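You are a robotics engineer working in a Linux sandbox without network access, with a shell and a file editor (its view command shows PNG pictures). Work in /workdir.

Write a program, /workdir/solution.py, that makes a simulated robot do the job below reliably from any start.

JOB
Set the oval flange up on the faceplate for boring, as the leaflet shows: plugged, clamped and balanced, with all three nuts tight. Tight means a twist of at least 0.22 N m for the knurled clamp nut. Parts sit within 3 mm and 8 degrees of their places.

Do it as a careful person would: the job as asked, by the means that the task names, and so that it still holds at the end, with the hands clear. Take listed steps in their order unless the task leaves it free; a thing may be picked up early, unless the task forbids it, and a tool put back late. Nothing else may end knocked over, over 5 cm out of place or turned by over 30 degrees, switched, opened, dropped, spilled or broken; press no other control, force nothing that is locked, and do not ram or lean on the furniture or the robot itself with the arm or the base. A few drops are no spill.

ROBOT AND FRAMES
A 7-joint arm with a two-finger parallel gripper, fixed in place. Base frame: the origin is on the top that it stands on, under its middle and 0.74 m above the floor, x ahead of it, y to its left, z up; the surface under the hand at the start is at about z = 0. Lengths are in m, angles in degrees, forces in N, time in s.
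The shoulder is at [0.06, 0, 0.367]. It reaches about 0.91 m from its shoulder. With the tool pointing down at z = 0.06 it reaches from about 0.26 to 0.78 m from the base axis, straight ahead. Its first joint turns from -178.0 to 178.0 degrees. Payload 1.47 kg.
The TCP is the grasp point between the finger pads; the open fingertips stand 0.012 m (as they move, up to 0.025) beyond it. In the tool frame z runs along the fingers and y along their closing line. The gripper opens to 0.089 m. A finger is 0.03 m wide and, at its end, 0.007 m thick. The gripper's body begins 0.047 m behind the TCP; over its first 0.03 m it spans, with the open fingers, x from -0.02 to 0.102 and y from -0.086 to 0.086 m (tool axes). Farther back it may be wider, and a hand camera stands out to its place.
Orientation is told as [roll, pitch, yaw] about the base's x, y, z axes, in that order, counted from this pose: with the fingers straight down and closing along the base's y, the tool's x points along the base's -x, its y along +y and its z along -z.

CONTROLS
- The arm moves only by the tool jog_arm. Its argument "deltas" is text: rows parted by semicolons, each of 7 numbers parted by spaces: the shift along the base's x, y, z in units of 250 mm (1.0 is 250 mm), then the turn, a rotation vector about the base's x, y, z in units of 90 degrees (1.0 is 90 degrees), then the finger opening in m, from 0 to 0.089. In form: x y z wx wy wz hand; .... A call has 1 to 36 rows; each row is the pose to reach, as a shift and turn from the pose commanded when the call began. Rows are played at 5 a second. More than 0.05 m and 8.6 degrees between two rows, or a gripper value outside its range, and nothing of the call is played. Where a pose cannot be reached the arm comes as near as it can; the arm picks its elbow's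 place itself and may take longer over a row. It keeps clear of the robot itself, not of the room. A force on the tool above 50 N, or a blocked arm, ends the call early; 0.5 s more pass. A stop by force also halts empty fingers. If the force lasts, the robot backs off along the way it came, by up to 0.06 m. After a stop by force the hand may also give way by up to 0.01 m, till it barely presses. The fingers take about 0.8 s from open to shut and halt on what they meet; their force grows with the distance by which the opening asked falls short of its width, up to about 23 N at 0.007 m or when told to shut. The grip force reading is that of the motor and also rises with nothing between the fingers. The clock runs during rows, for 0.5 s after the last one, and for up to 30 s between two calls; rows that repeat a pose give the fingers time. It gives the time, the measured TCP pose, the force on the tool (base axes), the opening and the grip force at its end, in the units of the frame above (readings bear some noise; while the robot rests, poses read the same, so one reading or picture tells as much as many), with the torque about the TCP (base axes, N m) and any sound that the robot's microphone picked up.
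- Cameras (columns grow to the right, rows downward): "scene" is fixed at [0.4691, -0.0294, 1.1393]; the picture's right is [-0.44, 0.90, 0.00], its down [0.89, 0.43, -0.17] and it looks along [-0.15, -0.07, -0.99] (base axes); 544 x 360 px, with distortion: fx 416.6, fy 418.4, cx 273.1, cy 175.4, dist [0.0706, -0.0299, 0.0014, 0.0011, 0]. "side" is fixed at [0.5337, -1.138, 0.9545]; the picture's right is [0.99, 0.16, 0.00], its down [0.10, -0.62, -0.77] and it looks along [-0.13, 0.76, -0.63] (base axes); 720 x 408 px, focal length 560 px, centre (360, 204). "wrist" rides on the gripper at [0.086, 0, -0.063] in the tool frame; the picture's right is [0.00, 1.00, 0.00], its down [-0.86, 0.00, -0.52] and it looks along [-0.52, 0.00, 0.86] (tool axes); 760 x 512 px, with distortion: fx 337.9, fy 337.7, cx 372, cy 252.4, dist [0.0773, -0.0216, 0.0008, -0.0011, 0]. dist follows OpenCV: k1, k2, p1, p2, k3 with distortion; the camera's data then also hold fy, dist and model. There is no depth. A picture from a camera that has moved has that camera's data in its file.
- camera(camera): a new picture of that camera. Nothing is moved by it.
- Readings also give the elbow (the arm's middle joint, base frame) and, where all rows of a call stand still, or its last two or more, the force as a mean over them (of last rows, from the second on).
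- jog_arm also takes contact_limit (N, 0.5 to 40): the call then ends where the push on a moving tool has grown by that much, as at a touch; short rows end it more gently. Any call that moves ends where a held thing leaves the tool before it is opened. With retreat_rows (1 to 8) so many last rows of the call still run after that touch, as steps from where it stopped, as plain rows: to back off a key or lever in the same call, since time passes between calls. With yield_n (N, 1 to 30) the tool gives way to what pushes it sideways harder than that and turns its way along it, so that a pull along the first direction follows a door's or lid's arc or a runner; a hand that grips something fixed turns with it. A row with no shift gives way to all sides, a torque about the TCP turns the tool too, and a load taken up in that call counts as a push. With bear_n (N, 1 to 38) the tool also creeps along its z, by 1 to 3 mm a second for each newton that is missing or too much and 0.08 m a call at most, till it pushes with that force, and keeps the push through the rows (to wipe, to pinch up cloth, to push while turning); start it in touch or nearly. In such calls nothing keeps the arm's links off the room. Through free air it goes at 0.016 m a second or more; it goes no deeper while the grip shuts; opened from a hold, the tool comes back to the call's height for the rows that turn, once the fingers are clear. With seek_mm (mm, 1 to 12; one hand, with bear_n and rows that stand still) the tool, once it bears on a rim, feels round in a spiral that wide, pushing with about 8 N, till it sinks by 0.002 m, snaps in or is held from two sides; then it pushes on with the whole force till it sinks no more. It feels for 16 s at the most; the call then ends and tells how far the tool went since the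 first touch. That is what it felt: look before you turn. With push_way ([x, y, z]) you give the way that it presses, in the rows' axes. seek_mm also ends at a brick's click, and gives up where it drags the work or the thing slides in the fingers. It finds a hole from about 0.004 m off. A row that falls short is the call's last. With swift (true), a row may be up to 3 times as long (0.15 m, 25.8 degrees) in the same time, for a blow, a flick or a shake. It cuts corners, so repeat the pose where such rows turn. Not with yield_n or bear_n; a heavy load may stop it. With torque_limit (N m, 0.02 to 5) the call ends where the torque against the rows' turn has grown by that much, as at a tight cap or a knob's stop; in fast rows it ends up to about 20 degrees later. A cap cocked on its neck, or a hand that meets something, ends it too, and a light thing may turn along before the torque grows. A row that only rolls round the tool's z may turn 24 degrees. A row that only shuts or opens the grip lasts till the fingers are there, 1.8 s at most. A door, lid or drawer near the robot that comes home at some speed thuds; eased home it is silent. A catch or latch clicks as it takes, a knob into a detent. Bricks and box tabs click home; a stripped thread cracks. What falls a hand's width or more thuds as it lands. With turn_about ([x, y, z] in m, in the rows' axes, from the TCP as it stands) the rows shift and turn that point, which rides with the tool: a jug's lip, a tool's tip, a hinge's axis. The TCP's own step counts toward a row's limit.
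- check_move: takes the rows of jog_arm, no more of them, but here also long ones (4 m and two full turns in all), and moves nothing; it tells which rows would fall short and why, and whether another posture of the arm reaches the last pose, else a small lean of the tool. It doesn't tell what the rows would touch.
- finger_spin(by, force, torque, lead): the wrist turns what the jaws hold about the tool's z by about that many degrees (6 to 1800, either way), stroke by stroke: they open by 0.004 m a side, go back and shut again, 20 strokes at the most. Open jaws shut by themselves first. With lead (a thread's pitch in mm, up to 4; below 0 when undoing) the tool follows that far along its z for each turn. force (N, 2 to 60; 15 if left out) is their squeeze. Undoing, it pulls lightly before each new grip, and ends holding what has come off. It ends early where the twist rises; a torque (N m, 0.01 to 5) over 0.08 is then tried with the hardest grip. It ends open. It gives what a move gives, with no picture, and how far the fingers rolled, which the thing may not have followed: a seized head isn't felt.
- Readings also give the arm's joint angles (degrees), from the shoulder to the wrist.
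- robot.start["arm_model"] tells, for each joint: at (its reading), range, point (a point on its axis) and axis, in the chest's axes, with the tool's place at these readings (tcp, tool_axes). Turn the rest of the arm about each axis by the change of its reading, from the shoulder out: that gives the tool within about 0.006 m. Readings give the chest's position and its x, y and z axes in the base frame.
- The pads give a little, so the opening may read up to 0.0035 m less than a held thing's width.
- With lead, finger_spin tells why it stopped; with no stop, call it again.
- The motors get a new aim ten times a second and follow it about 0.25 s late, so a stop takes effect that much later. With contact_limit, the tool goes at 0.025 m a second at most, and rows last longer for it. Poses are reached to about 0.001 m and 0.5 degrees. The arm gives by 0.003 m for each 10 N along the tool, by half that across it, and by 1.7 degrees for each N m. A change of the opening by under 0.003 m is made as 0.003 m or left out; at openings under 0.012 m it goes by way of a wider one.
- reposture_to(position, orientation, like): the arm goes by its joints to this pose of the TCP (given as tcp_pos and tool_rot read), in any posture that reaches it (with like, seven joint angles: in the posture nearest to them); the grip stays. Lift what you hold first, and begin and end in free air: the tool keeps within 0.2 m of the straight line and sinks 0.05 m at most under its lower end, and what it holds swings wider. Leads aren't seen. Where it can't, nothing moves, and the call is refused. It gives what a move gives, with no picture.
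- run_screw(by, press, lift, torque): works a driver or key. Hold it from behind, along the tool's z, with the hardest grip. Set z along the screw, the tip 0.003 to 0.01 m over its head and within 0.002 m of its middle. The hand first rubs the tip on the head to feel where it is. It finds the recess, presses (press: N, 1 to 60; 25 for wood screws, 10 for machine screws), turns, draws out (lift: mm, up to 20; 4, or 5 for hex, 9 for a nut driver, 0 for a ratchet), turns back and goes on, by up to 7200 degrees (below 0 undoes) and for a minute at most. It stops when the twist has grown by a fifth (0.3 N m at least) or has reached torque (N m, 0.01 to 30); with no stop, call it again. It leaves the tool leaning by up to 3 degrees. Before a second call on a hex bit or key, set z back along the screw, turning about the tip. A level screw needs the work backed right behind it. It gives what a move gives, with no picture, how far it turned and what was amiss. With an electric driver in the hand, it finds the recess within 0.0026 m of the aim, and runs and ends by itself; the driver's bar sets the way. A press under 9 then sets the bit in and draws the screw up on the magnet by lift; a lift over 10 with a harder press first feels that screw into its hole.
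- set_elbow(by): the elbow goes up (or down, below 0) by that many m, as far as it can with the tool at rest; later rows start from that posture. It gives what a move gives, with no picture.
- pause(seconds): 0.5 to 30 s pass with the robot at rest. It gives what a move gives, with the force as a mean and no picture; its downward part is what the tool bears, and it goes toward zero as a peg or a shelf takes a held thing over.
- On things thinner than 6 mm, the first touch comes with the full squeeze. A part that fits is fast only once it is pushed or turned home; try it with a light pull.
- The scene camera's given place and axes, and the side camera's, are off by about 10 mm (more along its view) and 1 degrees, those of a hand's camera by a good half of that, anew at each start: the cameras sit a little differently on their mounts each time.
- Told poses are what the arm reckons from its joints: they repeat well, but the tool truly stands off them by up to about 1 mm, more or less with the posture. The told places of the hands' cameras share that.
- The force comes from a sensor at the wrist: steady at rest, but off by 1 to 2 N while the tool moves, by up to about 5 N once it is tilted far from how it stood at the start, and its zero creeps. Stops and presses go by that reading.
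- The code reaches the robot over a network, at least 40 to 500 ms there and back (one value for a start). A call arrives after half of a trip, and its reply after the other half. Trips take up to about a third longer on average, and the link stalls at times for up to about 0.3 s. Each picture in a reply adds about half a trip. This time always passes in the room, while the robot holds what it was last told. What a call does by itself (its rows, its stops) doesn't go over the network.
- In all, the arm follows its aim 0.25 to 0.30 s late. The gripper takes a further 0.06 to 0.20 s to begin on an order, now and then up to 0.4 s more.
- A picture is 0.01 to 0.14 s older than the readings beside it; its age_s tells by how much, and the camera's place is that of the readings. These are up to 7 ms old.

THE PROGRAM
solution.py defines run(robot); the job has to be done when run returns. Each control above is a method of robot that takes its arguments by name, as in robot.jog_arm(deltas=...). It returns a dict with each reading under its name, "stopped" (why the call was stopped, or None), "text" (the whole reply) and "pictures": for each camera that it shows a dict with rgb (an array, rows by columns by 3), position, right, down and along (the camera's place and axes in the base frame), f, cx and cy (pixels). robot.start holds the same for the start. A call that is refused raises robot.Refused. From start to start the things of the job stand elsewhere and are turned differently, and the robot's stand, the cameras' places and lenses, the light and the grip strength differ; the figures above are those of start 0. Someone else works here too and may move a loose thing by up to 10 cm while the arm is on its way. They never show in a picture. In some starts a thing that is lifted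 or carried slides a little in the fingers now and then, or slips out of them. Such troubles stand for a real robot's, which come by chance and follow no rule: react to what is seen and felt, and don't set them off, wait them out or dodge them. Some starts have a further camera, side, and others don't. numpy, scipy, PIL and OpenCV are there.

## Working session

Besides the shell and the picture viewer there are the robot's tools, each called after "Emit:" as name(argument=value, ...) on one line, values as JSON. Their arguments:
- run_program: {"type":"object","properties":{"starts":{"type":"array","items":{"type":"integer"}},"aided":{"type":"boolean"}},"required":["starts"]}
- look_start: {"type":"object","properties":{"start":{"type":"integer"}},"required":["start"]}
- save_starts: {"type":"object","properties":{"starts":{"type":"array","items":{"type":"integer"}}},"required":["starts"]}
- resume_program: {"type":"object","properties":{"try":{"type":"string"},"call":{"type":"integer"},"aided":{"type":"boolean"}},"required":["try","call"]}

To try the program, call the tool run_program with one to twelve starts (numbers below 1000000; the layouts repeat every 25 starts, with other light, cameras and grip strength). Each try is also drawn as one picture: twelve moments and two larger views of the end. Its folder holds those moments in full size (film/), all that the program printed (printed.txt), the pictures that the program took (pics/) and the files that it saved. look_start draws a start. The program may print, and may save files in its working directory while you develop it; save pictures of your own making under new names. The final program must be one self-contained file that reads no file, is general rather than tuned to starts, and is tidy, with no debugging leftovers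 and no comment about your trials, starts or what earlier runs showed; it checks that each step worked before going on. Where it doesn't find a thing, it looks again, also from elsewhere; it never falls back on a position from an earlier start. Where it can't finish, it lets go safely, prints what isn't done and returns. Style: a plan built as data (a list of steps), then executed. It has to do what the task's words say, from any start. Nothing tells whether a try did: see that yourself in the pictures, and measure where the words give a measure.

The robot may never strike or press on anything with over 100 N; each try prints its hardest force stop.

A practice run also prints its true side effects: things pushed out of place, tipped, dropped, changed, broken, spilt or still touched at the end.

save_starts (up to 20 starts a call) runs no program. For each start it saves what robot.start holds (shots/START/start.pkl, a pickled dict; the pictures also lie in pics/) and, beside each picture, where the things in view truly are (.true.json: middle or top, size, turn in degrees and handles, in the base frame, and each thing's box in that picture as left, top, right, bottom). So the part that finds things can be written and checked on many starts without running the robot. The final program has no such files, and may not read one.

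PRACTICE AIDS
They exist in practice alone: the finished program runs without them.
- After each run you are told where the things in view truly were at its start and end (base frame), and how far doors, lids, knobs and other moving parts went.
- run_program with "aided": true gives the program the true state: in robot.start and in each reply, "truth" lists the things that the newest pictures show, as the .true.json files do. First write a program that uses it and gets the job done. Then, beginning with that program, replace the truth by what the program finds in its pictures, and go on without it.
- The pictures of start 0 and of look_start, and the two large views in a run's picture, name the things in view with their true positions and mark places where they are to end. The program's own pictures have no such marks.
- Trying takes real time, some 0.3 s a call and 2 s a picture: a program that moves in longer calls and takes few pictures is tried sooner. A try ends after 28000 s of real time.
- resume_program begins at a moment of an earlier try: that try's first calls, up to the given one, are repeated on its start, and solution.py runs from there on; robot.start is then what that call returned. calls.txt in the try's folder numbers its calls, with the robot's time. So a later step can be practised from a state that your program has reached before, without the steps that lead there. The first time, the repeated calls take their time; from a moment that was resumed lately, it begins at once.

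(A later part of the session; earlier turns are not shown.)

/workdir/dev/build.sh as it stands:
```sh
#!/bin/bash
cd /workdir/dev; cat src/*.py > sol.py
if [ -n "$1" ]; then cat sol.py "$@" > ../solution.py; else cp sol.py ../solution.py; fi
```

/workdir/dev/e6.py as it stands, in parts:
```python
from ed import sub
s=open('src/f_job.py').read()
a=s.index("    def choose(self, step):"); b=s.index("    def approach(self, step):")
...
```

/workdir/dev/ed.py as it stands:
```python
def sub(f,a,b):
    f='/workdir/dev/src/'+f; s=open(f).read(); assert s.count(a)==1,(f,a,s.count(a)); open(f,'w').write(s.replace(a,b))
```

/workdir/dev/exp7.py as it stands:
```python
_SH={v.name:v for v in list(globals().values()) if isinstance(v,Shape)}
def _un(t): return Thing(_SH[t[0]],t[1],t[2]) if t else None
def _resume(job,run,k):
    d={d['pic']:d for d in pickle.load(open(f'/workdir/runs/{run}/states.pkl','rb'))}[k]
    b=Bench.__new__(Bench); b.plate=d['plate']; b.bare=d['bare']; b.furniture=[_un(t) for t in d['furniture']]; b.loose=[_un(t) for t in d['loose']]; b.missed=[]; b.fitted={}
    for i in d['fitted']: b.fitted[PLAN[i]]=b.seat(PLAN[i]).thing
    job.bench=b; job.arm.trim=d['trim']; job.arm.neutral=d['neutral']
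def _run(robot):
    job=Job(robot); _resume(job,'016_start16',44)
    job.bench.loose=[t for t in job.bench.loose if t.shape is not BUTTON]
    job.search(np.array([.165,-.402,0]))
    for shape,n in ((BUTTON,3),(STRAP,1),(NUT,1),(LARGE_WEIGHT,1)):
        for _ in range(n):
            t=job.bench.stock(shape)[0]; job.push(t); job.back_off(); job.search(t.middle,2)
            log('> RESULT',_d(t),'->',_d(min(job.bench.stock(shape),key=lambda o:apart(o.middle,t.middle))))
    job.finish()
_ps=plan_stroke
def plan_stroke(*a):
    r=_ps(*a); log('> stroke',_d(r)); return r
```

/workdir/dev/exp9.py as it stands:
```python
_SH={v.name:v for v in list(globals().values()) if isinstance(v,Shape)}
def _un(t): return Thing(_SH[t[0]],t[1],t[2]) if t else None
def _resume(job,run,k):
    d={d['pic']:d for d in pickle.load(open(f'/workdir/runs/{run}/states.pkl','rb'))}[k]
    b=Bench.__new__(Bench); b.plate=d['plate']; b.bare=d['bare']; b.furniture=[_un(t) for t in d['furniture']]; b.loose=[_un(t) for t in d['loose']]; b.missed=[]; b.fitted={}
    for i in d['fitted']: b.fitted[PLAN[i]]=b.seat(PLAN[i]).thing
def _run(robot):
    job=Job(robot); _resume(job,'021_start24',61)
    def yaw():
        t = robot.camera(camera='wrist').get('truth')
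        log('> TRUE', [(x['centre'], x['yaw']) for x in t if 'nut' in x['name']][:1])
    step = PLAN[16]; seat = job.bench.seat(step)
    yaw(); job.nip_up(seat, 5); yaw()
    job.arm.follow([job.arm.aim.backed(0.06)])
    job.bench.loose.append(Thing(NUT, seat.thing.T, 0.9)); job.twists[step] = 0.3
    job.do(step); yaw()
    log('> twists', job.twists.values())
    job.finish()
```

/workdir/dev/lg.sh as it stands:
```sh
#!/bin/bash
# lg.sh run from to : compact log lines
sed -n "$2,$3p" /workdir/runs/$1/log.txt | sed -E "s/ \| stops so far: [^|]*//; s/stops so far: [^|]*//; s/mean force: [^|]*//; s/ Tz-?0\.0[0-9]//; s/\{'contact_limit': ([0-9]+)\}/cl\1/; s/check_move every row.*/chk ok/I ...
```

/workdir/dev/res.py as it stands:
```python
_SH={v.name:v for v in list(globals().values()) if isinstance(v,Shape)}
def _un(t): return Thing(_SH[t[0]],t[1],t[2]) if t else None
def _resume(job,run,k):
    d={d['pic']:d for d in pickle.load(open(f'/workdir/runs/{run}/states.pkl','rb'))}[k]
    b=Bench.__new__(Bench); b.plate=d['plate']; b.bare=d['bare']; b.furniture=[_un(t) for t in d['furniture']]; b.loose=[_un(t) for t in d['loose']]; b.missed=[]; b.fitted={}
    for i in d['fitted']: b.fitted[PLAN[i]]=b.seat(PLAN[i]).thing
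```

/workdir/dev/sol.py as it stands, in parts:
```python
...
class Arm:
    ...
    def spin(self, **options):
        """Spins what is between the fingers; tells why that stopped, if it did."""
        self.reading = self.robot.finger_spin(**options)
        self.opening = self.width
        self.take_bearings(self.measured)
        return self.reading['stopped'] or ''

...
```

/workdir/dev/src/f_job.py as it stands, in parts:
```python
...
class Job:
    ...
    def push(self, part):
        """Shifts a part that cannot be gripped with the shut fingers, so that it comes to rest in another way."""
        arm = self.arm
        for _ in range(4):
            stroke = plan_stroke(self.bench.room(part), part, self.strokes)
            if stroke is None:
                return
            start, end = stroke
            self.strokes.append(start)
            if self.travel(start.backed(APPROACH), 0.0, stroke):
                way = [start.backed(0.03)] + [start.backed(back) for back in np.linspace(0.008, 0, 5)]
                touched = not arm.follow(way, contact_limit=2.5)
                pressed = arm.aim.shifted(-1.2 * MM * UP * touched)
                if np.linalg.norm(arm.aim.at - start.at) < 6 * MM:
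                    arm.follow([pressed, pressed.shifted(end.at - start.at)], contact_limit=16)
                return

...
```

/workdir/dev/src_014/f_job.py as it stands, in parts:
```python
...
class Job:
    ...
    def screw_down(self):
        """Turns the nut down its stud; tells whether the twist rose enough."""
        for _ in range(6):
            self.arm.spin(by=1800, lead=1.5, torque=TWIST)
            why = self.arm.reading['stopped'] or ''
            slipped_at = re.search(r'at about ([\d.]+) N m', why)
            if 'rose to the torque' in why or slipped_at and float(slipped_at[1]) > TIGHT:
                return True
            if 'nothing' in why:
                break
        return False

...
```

Emit:
resume_program(try="021_start24", call=270, aided=true)

```text
start 24: the program ran to its end; ended at 816 s after 0 calls; force stops 0; side effects: none; picture: runs/029_start24/film.png
truly, at the start (base frame, m): oval flange middle [0.335, 0.124, 0.014], turned -61.0 degrees; locating bush middle [0.233, -0.1, 0.011], turned 170.0 degrees; rest button middle [0.219, -0.176, 0.011], turned -8.0 degrees; red locating plug middle [0.378, 0.399, 0.021], turned -25.0 degrees; heel post middle [0.316, 0.26, 0.021], turned -110.0 degrees; blue strap clamp middle [0.195, 0.281, 0.005], turned 126.0 degrees; locating bush middle [0.285, 0.064, 0.011], turned -60.0 degrees; rest button middle [0.41, 0.309, 0.011], turned 40.0 degrees; red locating plug middle [0.199, 0.384, 0.021], turned 118.0 degrees; heel post middle [0.237, 0.19, 0.01], turned 135.0 degrees; blue strap clamp middle [0.059, 0.304, 0.005], turned 126.0 degrees; large balance weight middle [0.543, -0.074, 0.007], turned 71.0 degrees; small balance weight middle [0.552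, -0.407, 0.007], turned 28.0 degrees; thick clamp washer middle [0.48, -0.223, 0.023], turned -43.0 degrees; thick clamp washer middle [0.515, -0.256, 0.023], turned -43.0 degrees; thick clamp washer middle [0.55, -0.289, 0.023], turned -43.0 degrees
truly, at the end (base frame, m): oval flange middle [0.4, -0.081, 0.07], turned -45.0 degrees; locating bush middle [0.428, -0.109, 0.045], turned 165.0 degrees; red locating plug middle [0.428, -0.109, 0.067], turned -155.0 degrees; heel post middle [0.452, -0.029, 0.055], turned -116.0 degrees; blue strap clamp middle [0.436, -0.045, 0.073], turned -46.0 degrees; rest button middle [0.412, -0.069, 0.045], turned 30.0 degrees; red locating plug middle [0.372, -0.053, 0.067], turned 17.0 degrees; heel post middle [0.347, -0.133, 0.055], turned 115.0 degrees; blue strap clamp middle [0.364, -0.117, 0.073], turned 135.0 degrees; large balance weight middle [0.32, -0.002, 0.053], turned 66.0 degrees; small balance weight middle [0.32, -0.002, 0.067], turned 22.0 degrees; thick clamp washer middle [0.368, -0.113, 0.081], turned 32.0 degrees; thick clamp washer middle [0.32, -0.001, 0.077], turned -43.0 degrees; thick clamp washer middle [0.431, -0.051, 0.08], turned 28.0 degrees; knurled clamp nut middle [0.431, -0.05, 0.092], turned -142.0 degrees; knurled clamp nut middle [0.733, -0.16, 0.009], turned -58.0 degrees
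CRASH eback (most recent call last):
  File "solution.py", line 2157, in run
    try: _run(spy)
         ~~~~^^^^^
  File "solution.py", line 2192, in _run
    step = PLAN[16]; seat = job.bench.seat(step)
                            ^^^^^^^^^^^^^^
AttributeError: 'NoneType' object has no attribute 'seat'
```

```bash
cd /workdir/dev; ./lg.sh 029_start24 1 120 230 | grep -v "chk ok"
```

```text
Traceback (most recent call last):
 File "solution.py", line 2157, in run
 try: _run(spy)
 ~~~~^^^^^
 File "solution.py", line 2192, in _run
 step = PLAN[16]; seat = job.bench.seat(step)
 ^^^^^^^^^^^^^^
AttributeError: 'NoneType' object has no attribute 'seat'

END real 0.007 cpu 0.59 rss 97 {}
```

```bash
cd /workdir/dev; tail -n +7 exp9.py > tmp.py; head -7 exp7.py > res.py; cat res.py tmp.py > exp9.py; tail -14 exp9.py; ./build.sh dbg.py wrap.py exp9.py
```

```text
    for i in d['fitted']: b.fitted[PLAN[i]]=b.seat(PLAN[i]).thing
    job.bench=b; job.arm.trim=d['trim']; job.arm.neutral=d['neutral']
def _run(robot):
    job=Job(robot); _resume(job,'021_start24',61)
    def yaw():
        t = robot.camera(camera='wrist').get('truth')
        log('> TRUE', [(x['centre'], x['yaw']) for x in t if 'nut' in x['name']][:1])
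    step = PLAN[16]; seat = job.bench.seat(step)
    yaw(); job.nip_up(seat, 5); yaw()
    job.arm.follow([job.arm.aim.backed(0.06)])
    job.bench.loose.append(Thing(NUT, seat.thing.T, 0.9)); job.twists[step] = 0.3
    job.do(step); yaw()
    log('> twists', job.twists.values())
    job.finish()
```

Emit:
resume_program(try="021_start24", call=270, aided=true)

```text
start 24: the program ran to its end; ended at 1453 s after 59 calls; force stops 0; side effects: none; picture: runs/030_start24/film.png
truly, at the start (base frame, m): oval flange middle [0.335, 0.124, 0.014], turned -61.0 degrees; locating bush middle [0.233, -0.1, 0.011], turned 170.0 degrees; rest button middle [0.219, -0.176, 0.011], turned -8.0 degrees; red locating plug middle [0.378, 0.399, 0.021], turned -25.0 degrees; heel post middle [0.316, 0.26, 0.021], turned -110.0 degrees; blue strap clamp middle [0.195, 0.281, 0.005], turned 126.0 degrees; locating bush middle [0.285, 0.064, 0.011], turned -60.0 degrees; rest button middle [0.41, 0.309, 0.011], turned 40.0 degrees; red locating plug middle [0.199, 0.384, 0.021], turned 118.0 degrees; heel post middle [0.237, 0.19, 0.01], turned 135.0 degrees; blue strap clamp middle [0.059, 0.304, 0.005], turned 126.0 degrees; large balance weight middle [0.543, -0.074, 0.007], turned 71.0 degrees; small balance weight middle [0.552, -0.407, 0.007], turned 28.0 degrees; thick clamp washer middle [0.48, -0.223, 0.023], turned -43.0 degrees; thick clamp washer middle [0.515, -0.256, 0.023], turned -43.0 degrees; thick clamp washer middle [0.55, -0.289, 0.023], turned -43.0 degrees
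truly, at the end (base frame, m): oval flange middle [0.401, -0.081, 0.07], turned -45.0 degrees; locating bush middle [0.428, -0.109, 0.045], turned 165.0 degrees; red locating plug middle [0.429, -0.109, 0.067], turned -156.0 degrees; heel post middle [0.452, -0.029, 0.055], turned -116.0 degrees; blue strap clamp middle [0.436, -0.045, 0.073], turned -46.0 degrees; red locating plug middle [0.372, -0.052, 0.067], turned 17.0 degrees; heel post middle [0.347, -0.133, 0.055], turned 115.0 degrees; blue strap clamp middle [0.364, -0.117, 0.073], turned 135.0 degrees; large balance weight middle [0.32, -0.002, 0.053], turned 66.0 degrees; small balance weight middle [0.32, -0.002, 0.067], turned 22.0 degrees; thick clamp washer middle [0.368, -0.113, 0.081], turned 31.0 degrees; thick clamp washer middle [0.32, -0.001, 0.077], turned -43.0 degrees; thick clamp washer middle [0.431, -0.051, 0.08], turned 27.0 degrees; knurled clamp nut middle [0.431, -0.05, 0.092], turned 154.0 degrees; knurled clamp nut middle [0.733, -0.16, 0.009], turned -58.0 degrees; knurled clamp nut middle [0.494, -0.33, 0.009], turned 123.0 degrees
```

```bash
cd /workdir/dev; ./lg.sh 030_start24 1 120 230 | grep -v "chk ok"
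```

```text
 # 1 pic 1
> TRUE [([0.431, -0.05, 0.092], -142.0)]
 # 2 jog 16 cl10 t820 [430.5 -50.3 111.8] F [-0.2 -0.1 -0.3] w40.1 q 10 10 -16 149 7 22 -16 
 # 3 jog 3 cl10 t822 [430.0 -50.5 112.6] F [-0.2 -0.1 -0.4] w40.1 q 8 9 -14 149 6 22 -31 
 # 4 jog 2 t823 [430.1 -50.5 112.6] F [-0.3 -0.2 -0.4] w30.0 q 8 9 -14 149 5 22 -31 
 # 5 jog 36 t831 [429.8 -50.7 112.4] F [-0.3 -0.5 -0.1] w30.0 q 14 10 -21 149 9 22 20 Tz0.22 
 # 6 jog 2 t833 [429.8 -50.7 112.4] F [-0.2 -0.2 -0.4] w40.3 q 14 10 -21 149 10 22 20 
 # 7 jog 8 cl10 t835 [430.3 -50.3 111.8] F [-0.2 0.0 -0.3] w40.3 q 6 9 -13 149 5 22 -31 
 # 8 jog 2 t836 [430.4 -50.7 111.8] F [-0.1 -0.4 0.0] w30.0 q 6 10 -13 149 5 22 -31 
 # 9 jog 36 t844 [430.4 -51.1 111.7] F [0.0 -0.3 -0.3] w30.0 q 13 10 -20 149 9 22 20 Tz0.18 
 # 10 jog 2 t845 [430.4 -51.1 111.7] F [0.0 -0.1 -0.2] w40.3 q 13 10 -20 149 9 22 20 
 # 11 jog 8 cl10 t848 [430.3 -50.6 111.6] F [-0.2 -0.3 -0.3] w40.3 q 5 10 -12 149 5 22 -31 
 # 12 jog 2 t849 [430.4 -50.8 111.6] F [0.2 -1.4 -0.3] w30.0 q 5 10 -12 149 5 22 -31 
 # 13 jog 36 t857 [431.1 -51.5 110.7] F [1.3 -4.1 -0.4] w29.5 q 16 10 -22 149 11 22 18 Tz0.27 
 # 14 jog 2 t859 [431.1 -51.5 110.7] F [-0.1 -0.3 -0.4] w40.1 q 16 10 -22 149 11 22 18 
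 # 15 jog 8 cl10 t861 [430.0 -50.3 111.8] F [-0.1 -0.4 -0.4] w40.1 q 8 10 -15 149 6 22 -31 
 # 16 jog 2 t862 [430.1 -50.6 111.9] F [0.2 -1.5 -0.4] w30.0 q 8 10 -15 149 6 22 -31 
 # 17 jog 36 t870 [430.0 -50.8 111.7] F [0.0 -0.6 -0.5] w29.5 q 15 10 -22 149 10 22 20 Tz0.20 
 # 18 jog 2 t872 [430.0 -50.8 111.7] F [-0.1 -0.5 -0.5] w40.1 q 15 10 -22 149 10 22 20 
 # 19 jog 8 cl10 t874 [430.1 -50.7 111.7] F [-0.3 -0.3 -0.6] w40.1 q 7 9 -14 149 6 22 -31 
 # 20 jog 2 t875 [430.1 -50.7 111.7] F [-0.4 0.1 -0.2] w30.0 q 7 9 -14 149 6 22 -31 
 # 21 jog 36 t883 [430.3 -51.1 111.7] F [-0.6 -0.6 -0.3] w29.5 q 14 10 -20 149 9 22 20 Tz0.19 
 # 22 jog 2 t884 [430.3 -51.0 111.6] F [-0.4 -0.3 -0.4] w40.1 q 14 10 -20 149 9 22 20 
 # 23 pic 2
> TRUE [([0.431, -0.05, 0.092], -146.0)]
 # 24 jog 3 t886 [430.5 -51.3 172.2] F [-0.4 -0.4 -0.5] w40.1 q 15 -2 -23 148 -1 33 28 
> choose first clamp nut = Grasp(2.0 nut([430.5 -51.0 92.0] z[0.0, 0.0, 1.0] y-45 s0.90) Aim([430.5 -51.0 112.2] y170 tw178 p0.0) o42) 
 # 26 jog 6 t889 [430.2 -51.0 197.4] F [-0.3 -0.4 -0.6] w40.1 q 16 -6 -24 147 -4 39 5 
 # 27 jog 2 t891 [430.0 -51.3 157.7] F [-0.2 -0.4 -0.3] w43.2 q 16 1 -24 148 0 31 2 
 # 28 pic 3
> recognise nut([430.5 -51.0 92.0] z[0.0, 0.0, 1.0] y-45 s0.90) = nut([430.8 -50.8 92.1] z[0.0, 0.0, 1.0] y0 s0.90) 
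 # 29 jog 3 cl5 t894 [431.4 -50.4 111.8] F [-0.3 -0.4 -0.5] w43.2 q 19 10 -25 148 11 22 -6 
 # 30 jog 2 t895 [431.3 -50.9 111.9] F [-0.3 -2.7 -0.3] w30.0 q 19 10 -25 148 11 22 -6 
 # 31 fin 1 {'by': -1800, 'lead': -1.5, 'torque': 0.35} t960 [429.9 -51.1 113.9] F [-0.5 -0.3 -0.4] w45.1 q -2 9 -5 149 1 22 -63 | fingers rolled: -424.0 | strokes: 7
 # 32 fin 1 {'by': -1800, 'lead': -1.5, 'torque': 0.35} t1024 [430.3 -51.2 117.1] F [-0.4 -0.1 -0.5] w45.1 q -22 8 13 150 -5 22 -159 | fingers rolled: -820.0 | strokes: 6
 # 33 fin 1 {'by': -1800, 'lead': -1.5, 'torque': 0.35} t1100 [429.1 -50.6 120.4] F [-0.3 -0.2 -0.3] w45.1 q -23 7 14 150 -4 23 -160 | fingers rolled: -900.0 | strokes: 6
 # 34 fin 1 {'by': -1800, 'lead': -1.5, 'torque': 0.35} t1145 [429.5 -50.8 127.6] F [-0.4 -0.2 -0.9] w29.5 q -22 6 14 149 -4 25 -159 fingers rolled: -540.0 | strokes: 4 | stopped: it has come off its thread and is still held
 # 35 jog 2 t1146 [429.4 -50.8 127.5] F [-0.4 -0.1 -1.0] w29.5 q -22 6 14 149 -4 25 -159 
 # 36 jog 16 t1150 [430.0 -50.8 127.4] F [-0.3 0.0 -0.9] w29.5 q -10 6 2 149 -1 25 -36 
 # 37 jog 11 t1152 [430.8 -51.3 212.7] F [-0.2 -0.1 -1.0] w29.5 q -7 -8 -1 146 -0 42 2 
> fetch first clamp nut = None nut([0.0 0.0 20.2] z[0.0, 0.0, -1.0] y35 s0.00) 
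 # 39 jog 5 t1154 [429.9 -51.6 136.2] F [-0.3 -0.1 -1.0] w29.5 q -7 4 -1 149 0 26 7 
 # 40 pic 4
> measure_hold = None nut([0.5 -0.2 20.4] z[0.01, 0.0, -1.0] y35 s0.80) 
> line_up seat = Aim([429.7 -51.0 112.4] y165 tw173 p0.5) 0.0mm 
 # 41 jog 3 cl6 t1157 [430.0 -50.6 121.8] F [-0.3 -0.3 -0.4] w29.5 q -7 7 -1 149 -0 23 8 | stopped in row 2: touch
> lower Aim([429.7 -51.0 112.4] y165 tw173 p0.5) 0.0mm 6 = 9.4mm 
 # 42 pic 5
> measure_hold = None nut([0.5 -0.1 20.2] z[0.01, -0.0, -1.0] y35 s0.87) 
> is_over seat = True 
 # 43 fin 1 {'by': 1800, 'lead': 1.5, 'torque': 0.35} t1222 [430.4 -50.7 116.4] F [-0.2 -0.1 -0.6] w45.1 q 15 9 -22 149 8 23 152 | fingers rolled: 1050.0 | strokes: 7
 # 44 fin 1 {'by': 1800, 'lead': 1.5, 'torque': 0.35} t1284 [429.6 -50.6 111.2] F [-0.4 -0.3 -0.1] w44.9 q 48 16 -51 148 30 26 175 | fingers rolled: 940.0 | strokes: 6
 # 45 fin 1 {'by': 1800, 'lead': 1.5, 'torque': 0.35} t1346 [429.8 -50.4 109.1] F [-0.4 -0.1 -0.2] w44.9 q 15 10 -22 149 11 22 38 | fingers rolled: 362.0 | strokes: 7 | stopped: it turns too hard, or the strokes slip, at about 0.2
 # 46 fin 1 {'by': 1800, 'lead': 1.5, 'torque': 0.35} t1420 [429.9 -51.0 108.4] F [-0.4 -0.3 0.0] w44.9 q 12 11 -19 148 10 22 43 | fingers rolled: 513.0 | strokes: 10 | stopped: it turns too hard, or the strokes slip, at about 0.2
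 # 47 jog 11 cl10 t1423 [430.3 -50.8 111.9] F [-0.4 -0.1 0.0] w40.1 q 0 9 -8 149 4 22 -30 
 # 48 jog 2 t1425 [430.2 -50.9 111.7] F [-0.7 -0.2 0.4] w30.0 q 0 9 -8 149 4 22 -30 
 # 49 jog 36 t1433 [430.3 -50.9 111.7] F [0.3 -0.7 0.2] w29.5 q 8 10 -15 149 7 22 22 Tz0.21 
 # 50 jog 2 t1434 [430.3 -50.9 111.6] F [-0.4 -0.2 0.0] w40.1 q 8 10 -15 149 7 22 22 
 # 51 jog 8 cl10 t1436 [430.2 -51.0 111.9] F [-0.3 -0.1 0.0] w40.1 q 0 9 -8 149 3 22 -29 
 # 52 jog 2 t1438 [430.1 -50.9 111.8] F [-0.7 0.3 0.3] w30.0 q 0 9 -8 149 3 22 -29 
 # 53 jog 36 t1446 [430.0 -50.8 111.7] F [-0.4 -0.4 0.0] w29.5 q 8 10 -14 149 6 22 22 Tz0.21 
 # 54 jog 2 t1447 [430.0 -50.8 111.6] F [-0.3 -0.1 -0.3] w40.1 q 8 10 -14 149 6 22 22 
> screw_down first clamp nut = None 
 # 55 jog 2 t1448 [430.0 -50.8 111.6] F [-0.4 -0.2 -0.1] w36.0 q 8 10 -14 149 6 22 22 
 # 56 jog 3 cl15 t1452 [430.2 -50.9 172.3] F [-0.2 -0.2 -0.2] w36.5 q 8 -2 -16 148 -1 34 28 
 # 57 pic 6
> inspect 1 off [0.4 0.0 0.3] tilt0 s0.92
> check first clamp nut = True 
> do first clamp nut = None cpu3
 # 58 pic 7
> TRUE [([0.431, -0.05, 0.092], 154.0)]
> twists dict_values([0.27])
 # 59 jog 3 t1453 [429.7 -51.5 249.9] F [-0.3 0.0 -0.2] w36.0 q 7 -13 -15 144 -4 49 30 
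END real 1501.36 cpu 4.29 rss 145 {'camera': 12.280153512954712, 'jog_arm': 370.7735650539398, 'check_move': 1.7983944416046143, 'finger_spin': 1113.9031522274017}
```

```bash
cd /workdir/dev; python - <<'E'
from ed import sub
sub('f_job.py', '''        for _ in range(4):
            self.arm.spin(by=-1800''', '''        for _ in range(6):
            self.arm.spin(by=-1800''')
E
./build.sh; awk 'length>120 {print FILENAME": "FNR": "length}' src/*.py | tr '\n' ' '; cat src/b_view.py
```

```text
src/b_xsearch.py: 58: 129 src/c_hand.py: 129: 121 src/c_room.py: 80: 130 src/c_room.py: 95: 123 src/c_room.py: 149: 121 src/c_room.py: 193: 124 src/c_room.py: 277: 134 src/d_arm.py: 104: 121 src/e_job.py: 101: 130 src/e_job.py: 105: 126 src/e_job.py: 108: 128 src/e_job.py: 112: 128 src/e_job.py: 139: 121 src/f_job.py: 32: 122 src/f_job.py: 128: 128 src/f_job.py: 136: 121 src/f_job.py: 394: 122 # ---------------------------------------------------------------- pictures

# Each colour as a tolerance and a track through log(red / green), log(green / blue), from shine
# to shade, taken against the faceplate's grey.
COLOURS = {
    'steel': (0.075, [(-0.18, -0.18), (-0.06, -0.08)]),
    'black': (0.075, [(-0.22, -0.27), (-0.05, -0.1)]),
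    'copper': (0.08, [(0.3, 0.36), (0.42, 0.5), (0.62, 0.95)]),
    'brass': (0.11, [(-0.15, 0.35), (0.1, 0.55), (0.3, 1.0)]),
    'red': (0.14, [(0.42, 0.0), (0.75, 0.22), (0.88, 0.6)]),
    'green': (0.16, [(-0.35, 0.1), (-0.8, 0.42), (-0.55, 0.68)]),
    'blue': (0.1, [(-0.27, -0.3), (-0.58, -0.47)]),
    'pine': (0.04, [(0.1, 0.21), (0.14, 0.29), (0.2, 0.42)]),
    'bench': (0.06, [(0.14, 0.12), (0.23, 0.26)]),
}
METALS = ('steel', 'copper', 'brass')


class View:
    """A picture with its camera; `trim` takes the told place of the camera to the true one."""

    def __init__(self, picture, trim=np.eye(4), neutral=np.zeros(2)):
        self.rgb = np.asarray(picture['rgb'])[..., :3]
        self.focal = np.array([picture['f'], picture.get('fy', picture['f'])])
        self.centre = np.array([picture['cx'], picture['cy']])
        self.dist = np.array(picture.get('dist', np.zeros(5)), float)
        self.told = np.eye(4)
        self.told[:3, :3] = Rotation.from_matrix(
            np.array([picture['right'], picture['down'], picture['along']]).T).as_matrix()
        self.told[:3, 3] = picture['position']
        self.T = self.told @ trim
        self.neutral = neutral
        self.screens = []
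        self.colour_maps = {}

    @property
    def eye(self):
        return self.T[:3, 3]

    def project(self, points, T=None):
        T = self.T if T is None else T
        local = (np.asarray(points) - T[:3, 3]) @ T[:3, :3]
        x, y = np.moveaxis(local[..., :2] / np.maximum(local[..., 2:], 1e-3), -1, 0)
        k1, k2, p1, p2, k3 = self.dist
        r2 = np.minimum(x * x + y * y, 2.5)
        gain = 1 + r2 * (k1 + r2 * (k2 + r2 * k3))
        bent = np.stack([x * gain + 2 * p1 * x * y + p2 * (r2 + 2 * x * x),
                         y * gain + 2 * p2 * x * y + p1 * (r2 + 2 * y * y)], -1)
        return bent * self.focal + self.centre

    def frames(self, uv, margin=3):
        height, width = self.rgb.shape[:2]
        return ((uv >= margin) & (uv < np.array([width, height]) - margin)).all(-1)

    def sees(self, points):
        """Which points lie in the picture and behind none of the things that screen it."""
        seen = self.frames(self.project(points))
        for screen in self.screens:
            if seen.any():
                seen[seen] = ~screen.hides(points[seen], self.eye)
        return seen

    def sample(self, image, uv):
        flat = np.clip(uv, -10, 2000).astype(np.float32).reshape(-1, uv.shape[-2], 2)
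        return cv2.remap(image, flat, None, cv2.INTER_LINEAR).reshape(uv.shape[:-1] + image.shape[2:])

    def pixel_size(self, point):
        return (point - self.eye) @ self.T[:3, 2] / self.focal[0]

    @cached_property
    def grey(self):
        return cv2.GaussianBlur(np.float32(self.rgb).mean(2), (0, 0), 0.7)

    @cached_property
    def slopes(self):
        """Gradients of brightness and of two colour differences, relative to the local brightness."""
        red, green, blue = cv2.split(np.float32(self.rgb))
        layers = [self.grey] + [cv2.GaussianBlur(layer, (0, 0), 1.1) for layer in
                                (1.2 * (red - blue), 2.0 * green - red - blue)]
        layers = cv2.merge(layers)
        level = cv2.GaussianBlur(self.grey, (0, 0), 3)[..., None] + 30
        return [cv2.Sobel(layers, cv2.CV_32F, dx, 1 - dx, scale=1 / 8) / level for dx in (1, 0)]

    @cached_property
    def grain(self):
        """The gradient that noise and texture alone give."""
        gx, gy = self.slopes
        return float(np.sqrt(np.median((gx * gx + gy * gy).sum(2)))) + 0.002

    @cached_property
    def edges(self):
        """Each pixel's edge direction as a doubled angle; its length nears 1 on a clear edge."""
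        gx, gy = self.slopes
        power = (gx * gx + gy * gy).sum(2) + (2 * self.grain) ** 2
        return cv2.merge([(gx * gx - gy * gy).sum(2) / power, 2 * (gx * gy).sum(2) / power])

    @cached_property
    def chroma(self):
        red, green, blue = cv2.split(np.log(cv2.GaussianBlur(np.float32(self.rgb), (0, 0), 1.0) + 6))
        return cv2.merge([red - green, green - blue])

    def colour_map(self, colour):
        """How like that colour each pixel is, from 0 to 1.

        Glare passes for any metal. Black is no brighter than its surroundings, and takes on their tint in the shade.
        """
        tolerance, track = COLOURS[colour]
        chart = np.ones((512, 512), np.uint8)
        cv2.polylines(chart, [(256 + 200 * (track + self.neutral)).astype(np.int32)], False, 0)
        chart = np.exp(-(cv2.distanceTransform(chart, cv2.DIST_L2, 5) / 200 / tolerance) ** 2)
        if colour == 'black':
            around = cv2.resize(cv2.medianBlur(np.uint8(self.grey[4::8, 4::8]), 15), self.grey.shape[::-1])
            tone = self.grey / (around + np.float32(1))
            chroma = self.chroma - 0.1 * np.clip(3 * (0.95 - tone), 0, 1)[..., None]
            return self.sample(chart, 256 + 200 * chroma) * np.clip(2 * (1.6 - tone), 0.1, 1)
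        glare = (self.rgb[..., 0] > 245) * np.float32(0.6 * (colour in METALS))
        return np.maximum(self.sample(chart, 256 + 200 * self.chroma), glare)

    def likeness(self, colour, uv):
        if colour not in self.colour_maps:
            self.colour_maps[colour] = np.uint8(255 * self.colour_map(colour))
        return self.sample(self.colour_maps[colour], uv) / np.float32(255)

    def without(self, things):
        """The view without all that lies in line with these things; swollen and drawn near, they screen it."""
        view = copy(self)
        view.screens = self.screens + [Thing(thing.shape, zoom(self.eye, 0.3) @ zoom(thing.middle, 1.2) @ thing.T)
                                       for thing in things]
        return view

    def agreement(self, uv, normals):
        """How well the picture has edges at these pixels that lie across these normals."""
        doubled = np.stack([normals[..., 0] ** 2 - normals[..., 1] ** 2, 2 * normals.prod(-1)], -1)
        return (self.sample(self.edges, uv) * doubled).sum(-1)

    def normals(self, points, across, along):
        """The picture's normals of edges that run along `along`, pointing the way of `across`."""
        uv = self.project(points)
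        tangent = self.project(points + 1e-4 * along) - uv
        normal = tangent[:, ::-1] * (1, -1) / (np.linalg.norm(tangent, axis=1, keepdims=True) + 1e-12)
        return normal * np.sign(((self.project(points + 1e-4 * across) - uv) * normal).sum(1, keepdims=True))


def crest(response, offsets, least, reach):
    """Per row, the offset of the strongest peak near zero, and whether there is one."""
    inner = response[:, 1:-1]
    peaks = (inner >= response[:, :-2]) & (inner > response[:, 2:]) & (inner > least)
    best = (peaks * inner * np.exp(-(offsets[1:-1] / reach) ** 2)).argmax(1)
    rows = np.arange(len(best))
    before, here, after = (response[rows, best + k] for k in range(3))
    fine = 0.5 * (before - after) / np.minimum(before - 2 * here + after, -1e-9)
    return offsets[best + 1] + np.clip(fine, -1, 1) * (offsets[1] - offsets[0]), peaks.any(1)


def edge_lines(thing, view):
    """A thing's edges as lines through points of its own frame, each with its body.

    They are the silhouettes and the mouths of the bores; a post, whose sides mirror the bench, adds its near rim.
    """
    shape, eye = thing.shape, apply(inverse(thing.T), view.eye)
    for solid in shape.solids:
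        order = cv2.convexHull(np.float32(view.project(apply(thing.T, solid.corners))), returnPoints=False)[:, 0]
        yield solid, solid.corners[np.r_[order, order[0]]]
    for x, radius, low, high in shape.bores:
        for z, side in ((high, 1), (low, -1)):
            ray = eye - np.array([x, 0, z]) * MM
            if side * ray[2] > 0.3 * np.linalg.norm(ray):
                mouth = at_height(circle(radius, x, 24), z)[np.r_[:24, 0]] * MM
                yield min(shape.solids, key=lambda s: (mouth @ s.planes[:, :3].T + s.planes[:, 3]).max()), mouth
    if shape is POST and 14 < heading((eye[2] - 34 * MM, np.hypot(*eye[:2]))) < 42:
        yield shape.solids[0], MM * np.array([10 * towards(heading(eye) + a) + 33.5 * UP for a in range(-80, 81, 10)])


def outline(thing, view, count=110):
    """The visible edges of a thing: points in its own frame, and their normals in the picture."""
    eye = apply(inverse(thing.T), view.eye)
    owners, lines = zip(*edge_lines(thing, view))
    runs = [np.diff(view.project(apply(thing.T, line)), axis=0) for line in lines]
    lengths = [np.r_[0, np.linalg.norm(run, axis=1).cumsum()] + 1e-9 * np.arange(len(run) + 1) for run in runs]
    spacing = max(sum(length[-1] for length in lengths) / count, 1.0)
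    points, normals = [], []
    for owner, line, run, length in zip(owners, lines, runs, lengths):
        stations = np.arange(spacing / 2, length[-1], spacing)
        index = np.searchsorted(length, stations) - 1
        span = np.diff(length)[index, None]
        here = line[index] + (line[index + 1] - line[index]) * (stations[:, None] - length[index, None]) / span
        free = np.ones(len(here), bool)
        for solid in thing.shape.solids:
            if solid is not owner and len(here):
                free &= ~solid.blocks(here, eye)
        points.append(here[free])
        normals.append((run[index, ::-1] * (1, -1) / span)[free])
    return np.vstack(points), np.vstack(normals)


def visible_outline(thing, view):
    """The part of the outline that the view shows, and what share of the whole that is."""
    points, normals = outline(thing, view)
    seen = view.sees(apply(thing.T, points))
    return points[seen], normals[seen], seen.sum() / max(len(seen), 1)


def match(thing, view):
    """How well the outline lies on edges, from 0 to 1; an outline that is mostly hidden counts less."""
    points, normals, share = visible_outline(thing, view)
    if len(points) < 8:
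        return 0.0
    agreement = view.agreement(view.project(apply(thing.T, points)), normals)
    return float(agreement.mean() * min(1, share / 0.6))


def slide(thing, view, reach, axes=np.eye(3)[:2]):
    """The thing, shifted along two axes by up to `reach` to where its outline matches best."""
    points, normals, share = visible_outline(thing, view)
    if len(points) < 8:
        return Thing(thing.shape, thing.T)
    points = apply(thing.T, points)
    uv = view.project(points)
    rates = np.array([view.project(points + axis * MM) - uv for axis in axes]) / MM
    steps = np.linspace(-reach, reach, 2 * int(min(reach / view.pixel_size(thing.middle) / 1.3, 14) + 1) + 1)
    shifts = np.stack(np.meshgrid(steps, steps), -1).reshape(-1, 2)
    scores = view.agreement(uv + np.tensordot(shifts, rates, 1), normals).mean(1) * min(1, share / 0.6)
    best = scores.argmax()
    return Thing(thing.shape, pose(shifts[best] @ axes) @ thing.T, float(scores[best]))


def refine(thing, views, play, frame=np.eye(4), reaches=(3.0, 2.0, 1.3)):
    """Fits a thing's outline to the edges of some views.

    `play` tells how far it may be off: three shifts in mm and three turns in degrees, along the
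    axes of `frame` and about the thing's middle.
    """
    scale = np.r_[np.array(play[:3]) * MM, np.radians(play[3:])]
    pivot = frame.copy()
    pivot[:3, 3] = thing.middle
    local = inverse(pivot) @ thing.T
    state = np.zeros(6)
    for reach in reaches:
        now = Thing(thing.shape, pivot @ nudge(state * scale) @ local)
        moved = [pivot @ nudge((state + 0.01 * unit) * scale) @ local for unit in np.eye(6)]
        rates, gaps = [np.zeros((0, 6))], [np.zeros(0)]
        for view in views:
            points, normals, _ = visible_outline(now, view)
            if len(points) < 8:
                continue
            uv = view.project(apply(now.T, points))
            offsets = np.arange(-reach - 0.5, reach + 0.6, 0.5)
            line = uv[:, None] + offsets[:, None] * normals[:, None]
            gx, gy = (view.sample(slope, line) for slope in view.slopes)
            steepness = np.linalg.norm(gx * normals[:, :1, None] + gy * normals[:, 1:, None], axis=2)
            gap, found = crest(steepness, offsets, 2 * view.grain, reach)
            rate = [((view.project(apply(T, points)) - uv) * normals).sum(1) / 0.01 for T in moved]
            rates.append(np.array(rate).T[found])
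            gaps.append(gap[found])
        rates, gaps, step = np.vstack(rates), np.concatenate(gaps), np.zeros(6)
        for softness in (reach, reach / 2, 0.5):
            weighted = rates.T * 0.3 / (1 + ((gaps - rates @ step) / softness) ** 2)
            step = np.linalg.solve(weighted @ rates + np.eye(6), weighted @ gaps - state)
        state = state + step
    result = Thing(thing.shape, pivot @ nudge(state * scale) @ local)
    result.score = float(np.mean([match(result, view) for view in views]))
    return result


# ---------------------------------------------------------------- the faceplate

def level_grid(xs, ys, z):
    return np.stack(np.broadcast_arrays(xs[None], ys[:, None], z), -1)


def spot_faceplate(view, near=(0.35, 0.0), reach=0.7):
    """A score and the rough pose of the faceplate, from the pattern of its dark slots and holes."""
    span = np.arange(-reach, reach, 2.5 * MM)
    grid = level_grid(near[0] + span, near[1] + span, FACE_HEIGHT)
    flat = np.log(view.sample(view.grey, view.project(grid)) + 15)
    dark = np.minimum(cv2.morphologyEx(flat, cv2.MORPH_BLACKHAT, np.ones((11, 11), np.uint8)), 0.6)
    dark = cv2.GaussianBlur(dark, (0, 0), 1)
    fine = np.zeros((425, 425), np.float32)
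    for angle in (180, 125, -125):
        u, v = towards(angle)[:2], towards(angle + 90)[:2]
        corners = np.array([36 * u + 5 * v, 96 * u + 5 * v, 96 * u - 5 * v, 36 * u - 5 * v])
        cv2.fillConvexPoly(fine, (212 + 2 * corners).round().astype(np.int32), 1)
    for x, y, r in ((0, 0, 9), (80, 0, 9), (40, 17, 5), (40, -17, 5), (40, 74, 5), (40, -74, 5)):
        cv2.circle(fine, (212 + 2 * x, 212 + 2 * y), 2 * r, 0.7, -1)
    pattern = cv2.GaussianBlur(cv2.resize(fine, (85, 85), interpolation=cv2.INTER_AREA), (0, 0), 1)
    inside = (np.hypot(*(np.indices(pattern.shape) - 42)) < 41).astype(np.float32)
    mean, power = (cv2.filter2D(layer, -1, inside / inside.sum()) for layer in (dark, dark * dark))
    spread = np.sqrt((abs(power - mean * mean) + 4e-4) * inside.sum())
    best = (-1.0, None)
    for yaw in range(0, 360, 4):
        turned = cv2.warpAffine(pattern, cv2.getRotationMatrix2D((42, 42), -yaw, 1), (85, 85))
        turned = (turned - turned[inside > 0].mean()) * inside
        _, score, _, (column, row) = cv2.minMaxLoc(cv2.filter2D(dark, -1, turned / np.linalg.norm(turned)) / spread)
        if score > best[0]:
            best = (score, pose(grid[row, column], yaw))
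    return best


def find_marks(view, plate, reach):
    """Where the view shows the faceplate's marks: their points, pixels and normals."""
    points = apply(plate, MARKS)
    across = MARKS_ACROSS @ plate[:3, :3].T
    normals = view.normals(points, across, np.cross(UP, across))
    uv = view.project(points)
    offsets = np.arange(-reach - 2, reach + 2.1, 0.25)
    line = uv[:, None] + offsets[:, None] * normals[:, None]
    grey = map_coordinates(view.grey, [line[..., 1], line[..., 0]], order=3, mode='nearest') + 10
    rise = (grey[:, 10:-6] - grey[:, 6:-10]) / grey.mean(1, keepdims=True)
    dip = (grey[:, 14:-2] + grey[:, 2:-14]) / (2 * grey[:, 8:-8]) - 1
    gap, found = crest(np.where(MARK_IS_LINE[:, None], dip / 0.025, rise / 0.07), offsets[8:-8], 1, 2 * reach)
    found &= view.sees(points + UP * 0.3 * MM)
    return MARKS[found], (uv + gap[:, None] * normals)[found], normals[found]


def locate_faceplate(view, plate, reaches=(3, 1.5), lean=1e-4):
    """The faceplate's pose as this view shows it, and the number of marks that agree with it."""
    for reach in reaches:
        marks, pixels, normals = find_marks(view, plate, reach)

        def misfit(x):
            seen = view.project(apply(plate @ nudge(x), marks))
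            return np.r_[((seen - pixels) * normals).sum(1), x / (0.01, 0.01, 0.01, lean, lean, 0.1)]

        fit = least_squares(misfit, np.zeros(6), x_scale=MM, loss='soft_l1', f_scale=0.3, ftol=1e-3)
        plate = plate @ nudge(fit.x)
    return plate, int((abs(fit.fun[:-6]) < 0.6).sum())


def calibrate(views, near):
    """The camera's trim and the faceplate's pose that suit all views best; None if too few show it."""
    sightings = []
    for view in views:
        if view.sees(apply(near, MARKS) + UP * MM).mean() > 0.7:
            _, rough = spot_faceplate(view, near[:2, 3], 0.17)
            for depth in (0, 0.018, -0.018):
                seen, count = locate_faceplate(view, pose(depth * view.T[:3, 2]) @ rough, (8, 4, 2), lean=0.03)
                if count > 0.55 * len(MARKS):
                    sightings.append((view, seen))
                    break
    if len(sightings) < 4:
        return None
    found = [(view, *find_marks(view, seen, 1.5)) for view, seen in sightings]
    near = sightings[0][1]

    def unpack(x):
        return nudge(x[:6]), pose(x[6:9], np.degrees(x[9]))

    def misfit(x):
        trim, plate = unpack(x)
        gaps = [((view.project(apply(plate, marks), view.told @ trim) - pixels) * normals).sum(1)
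                for view, marks, pixels, normals in found]
        return np.r_[0.05 * np.concatenate(gaps), x[:6] / np.repeat([0.1, 0.2], 3), (x[8] - FACE_HEIGHT) / (0.7 * MM)]

    x = least_squares(misfit, np.r_[np.zeros(6), near[:3, 3], np.radians(heading(near[:, 0]))], x_scale=MM).x
    fit = least_squares(misfit, x, x_scale=MM, loss='soft_l1', f_scale=0.05)
    return unpack(fit.x) if np.median(abs(fit.fun)) < 0.05 else None
```

```bash
cd /workdir/dev; cat src/b_xsearch.py
```

```text
# ---------------------------------------------------------------- finding things

# The ways a part can rest, as the tilt of its axis; a leaning one lies on its head and the tip of its stem.
# An upturned part that is let go TOPPLING falls on its side.
UPRIGHT, LEANING, LYING, TOPPLING, UPTURNED = 0, 72, 90, 108, 180
SURE, LIKELY = 0.62, 0.45


def resting(shape, stance, level, at=(0, 0), yaw=0.0):
    """The thing as it rests on that level, with its heart over `at`; a long part lies on its side."""
    T = pose(yaw=yaw, pitch=stance) @ pose(yaw=90 * bool(shape.period))
    T[:2, 3] = np.array(at[:2]) - apply(T, shape.heart)[:2]
    T[2, 3] = level - apply(T, shape.corners)[:, 2].min()
    return Thing(shape, T)


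def colour_match(thing, view):
    """How far the thing's main body shows its colour."""
    body = thing.shape.solids[0]
    corners = apply(thing.T, body.corners)
    rim = corners[cv2.convexHull(view.project(corners).astype(np.float32), returnPoints=False)[:, 0]]
    points = corners.mean(0) + 0.72 * (np.vstack([rim, (rim + np.roll(rim, 1, 0)) / 2]) - corners.mean(0))
    points = points[view.sees(points)]
    return float(view.likeness(body.colour, view.project(points)).mean()) if len(points) else 0.0


def judge(thing, views):
    """The thing with its score by outline and colour; the worst third of the views is left out."""
    scores = [match(thing, view) * min(1, 0.3 + 2 * colour_match(thing, view))
              for view in views if view.sees(thing.landmarks).mean() > 0.45]
    scores = sorted(scores, reverse=True)[:len(scores) - len(scores) // 3]
    return Thing(thing.shape, thing.T, float(np.mean(scores)) if scores else 0.0)


def settle(thing, views):
    """Fits a thing that rests on something level to the views that show it, and judges it."""
    views = [view for view in views if view.sees(thing.landmarks).mean() > 0.45]
    lean = 0.01 if abs(thing.T[2, 2]) > 0.9999 else 2
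    play = (3, 3, 0.5, lean, lean, 6 if thing.shape.period or not thing.standing else 0.01)
    return judge(refine(thing, views, play), views) if views else Thing(thing.shape, thing.T)


def either_way_up(thing, view):
    """A round part that stands, with the end up that the view shows.

    An upturned part shows nearly all the edges of an upright one, but not the reverse.
    """
    guesses = (resting(thing.shape, stance, thing.skin[:, 2].min(), thing.middle) for stance in (UPRIGHT, UPTURNED))
    upright, upturned = (settle(slide(guess, view, 0.007), [view]) for guess in guesses)
    return upturned if upturned.score > max(upright.score - 0.12, LIKELY) else upright


def inspect(thing, views):
    """The thing as the views show it, which is just about there, or else askew if they agree better on that."""
    near = judge(refine(thing, views, (1.5, 1.5, 1.5, 1, 1, 2 if thing.shape.period else 0.01)), views)
    if len(views) < 2:
        return near
    askew = judge(refine(thing, views, (5, 5, 8, 6, 6, 8 if thing.shape.period else 0.01), reaches=(12, 8, 5, 3, 2, 1.3)), views)
    return askew if askew.score > near.score + 0.08 else near


class Search:
    """Looks for things in some views, within `reach` of a place."""

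    def __init__(self, views, near, reach):
        self.views, self.near, self.reach = views, near, reach
        self.cell = float(np.clip(reach / 60, 1.5 * MM, 3 * MM))
        half = 3 * round(reach / self.cell / 3)
        span = np.arange(-half, half) * self.cell
        self.xs, self.ys = near[0] + span, near[1] + span
        self.layers, self.parts = {}, {}

    def reaches(self, thing):
        return apart(thing.middle, self.near) < 1.4 * self.reach + thing.shape.radius

    def covers(self, thing):
        """Whether the thing is within reach, and some view shows most of it."""
        return self.reaches(thing) and any(view.sees(thing.landmarks).mean() > 0.8 for view in self.views)

    def part(self, support):
        """The search on and around one thing."""
        if support not in self.parts:
            self.parts[support] = Search(self.views, support.middle, support.shape.radius + 0.02)
        return self.parts[support]

    def colours(self, colour, z):
        """A map of that colour at that height, as a mean over the views, and how many views show each cell."""
        z = round(z / 0.005) * 0.005
        if z not in self.layers:
            grid = level_grid(self.xs[1::3], self.ys[1::3], z)
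            self.layers[z] = [(np.float32(view.project(grid)), view.sees(grid.reshape(-1, 3)).reshape(len(grid), -1))
                              for view in self.views]
        total, count = np.zeros((2, len(self.ys), len(self.xs)), np.float32)
        for view, (uv, seen) in zip(self.views, self.layers[z]):
            seen = cv2.resize(np.float32(seen), total.shape) > 0.7
            total += view.likeness(colour, cv2.resize(uv, total.shape)) * seen
            count += seen
        return total / np.maximum(count, 1), count

    def plain_places(self, colour):
        """Places on the bench top that have nothing but that colour around them."""
        plain = cv2.blur(self.colours(colour, 0)[0], (int(0.1 / self.cell),) * 2)[::6, ::6]
        rows, columns = np.nonzero(plain > 0.8 * plain.max())
        return at_height(np.c_[self.xs[6 * columns], self.ys[6 * rows]], 0)

    def guesses(self, shape, stance, level):
        """The places where a patch of the thing's colour and size stands out, each with its likely turns."""
        colour = shape.solids[0].colour
        heights = apply(resting(shape, stance, level).T, shape.solids[0].corners)[:, 2]
        fallen = stance in (LEANING, LYING)
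        flat, count = self.colours(colour, heights.mean() if fallen else heights.max() - 2 * MM)
        half = int((shape.bulk + 0.012) / self.cell)
        period = 360 if fallen else shape.period
        yaws = np.arange(0, min(period, 180) or 1, np.clip(0.3 / shape.bulk, 3, 15))
        responses = []
        for yaw in yaws:
            patch = np.zeros((2 * half + 1,) * 2, np.uint8)
            for solid in shape.solids:
                corners = apply(resting(shape, stance, level, yaw=yaw).T, solid.corners)[:, :2] / self.cell + half
                if solid.colour == colour:
                    cv2.fillConvexPoly(patch, cv2.convexHull((16 * corners).astype(np.int32)), 1, shift=4)
            gap = cv2.distanceTransform(1 - patch, cv2.DIST_L2, 3) * self.cell
            border = (gap > 3 * MM) & (gap < 10 * MM)
            responses.append(cv2.filter2D(flat, -1, patch / patch.sum() - 0.7 * border / border.sum()))
        best = np.max(responses, axis=0)
        peaks = (best == maximum_filter(best, int(max(0.018, shape.radius) / self.cell))) & (best > 0.1) & (count > 0)
        for row, column in sorted(np.argwhere(peaks).tolist(), key=lambda cell: -best[tuple(cell)])[:12]:
            yaw = yaws[np.argmax([response[row, column] for response in responses])]
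            turns = np.arange(0, 360, 15) if fallen else np.arange(0, period or 1, 180)
            yield [resting(shape, stance, level, (self.xs[column], self.ys[row]), yaw + turn) for turn in turns]

    def snap(self, guesses):
        """The best of some guesses at one place, drawn onto the edges of the nearest views."""
        marks, middle = guesses[0].landmarks, guesses[0].middle
        shares = {view: view.sees(marks).mean() for view in self.views}
        views = sorted((view for view in self.views if shares[view] > 0.45),
                       key=lambda view: np.linalg.norm(view.eye - middle) * (2 - shares[view]))
        slid = [slide(guess, view, 0.007) for guess in guesses for view in views[:1 if len(guesses) > 2 else 2]]
        return max((judge(thing, views[:4]) for thing in best_first(slid)[:4]), key=score_of, default=guesses[0])

    def find(self, shape, stance, level):
        """Things of that shape that rest so; some may be wrong, as their scores tell."""
        snapped = map(self.snap, self.guesses(shape, stance, level))
        return [settle(thing, self.views) for thing in snapped if thing.score > 0.2]

    def propped(self, thing):
        """The thing with one side resting on something, if it fits much better so; else None."""
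        guesses = [thing]
        for yaw, tilt in product(range(0, 360, 45), (20, 45)):
            pivot = pose(thing.middle + UP * thing.shape.radius * tilt / 80, yaw, tilt)
            guesses.append(Thing(thing.shape, pivot @ inverse(pose(thing.middle, yaw)) @ thing.T))
        guess = self.snap(guesses)
        views = [view for view in self.views if view.sees(guess.landmarks).mean() > 0.45]
        if len(views) < 2:
            return None
        seen = judge(refine(guess, views, (4, 4, 4, 8, 8, 8), reaches=(8, 5, 3, 2, 1.3)), views)
        return seen if seen.score > max(thing.score + 0.1, SURE) else None


def score_of(thing):
    return thing.score


def best_first(things):
    return sorted(things, key=score_of, reverse=True)


def distinct(things):
    """The things, best first, without those that would lie inside a better one."""
    kept = []
    for thing in best_first(things):
        if not any(map(thing.ousts, kept)):
            kept.append(thing)
    return kept


def find_leaflet(views, plate):
    """The leaflet, which leans behind the faceplate."""
    guesses = [slide(Thing(SHEET, plate @ pose((x, 0.195, -FACE_HEIGHT), yaw)), view, 0.03, plate[:3, :2].T)
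               for x in (-0.055, 0, 0.055) for yaw in (-2, 0, 2) for view in views]
    return max((refine(guess, views, (8, 8, 0.5, 0.2, 0.1, 2), plate, (8, 4, 2)) for guess in best_first(guesses)[:4]),
               key=score_of)
```

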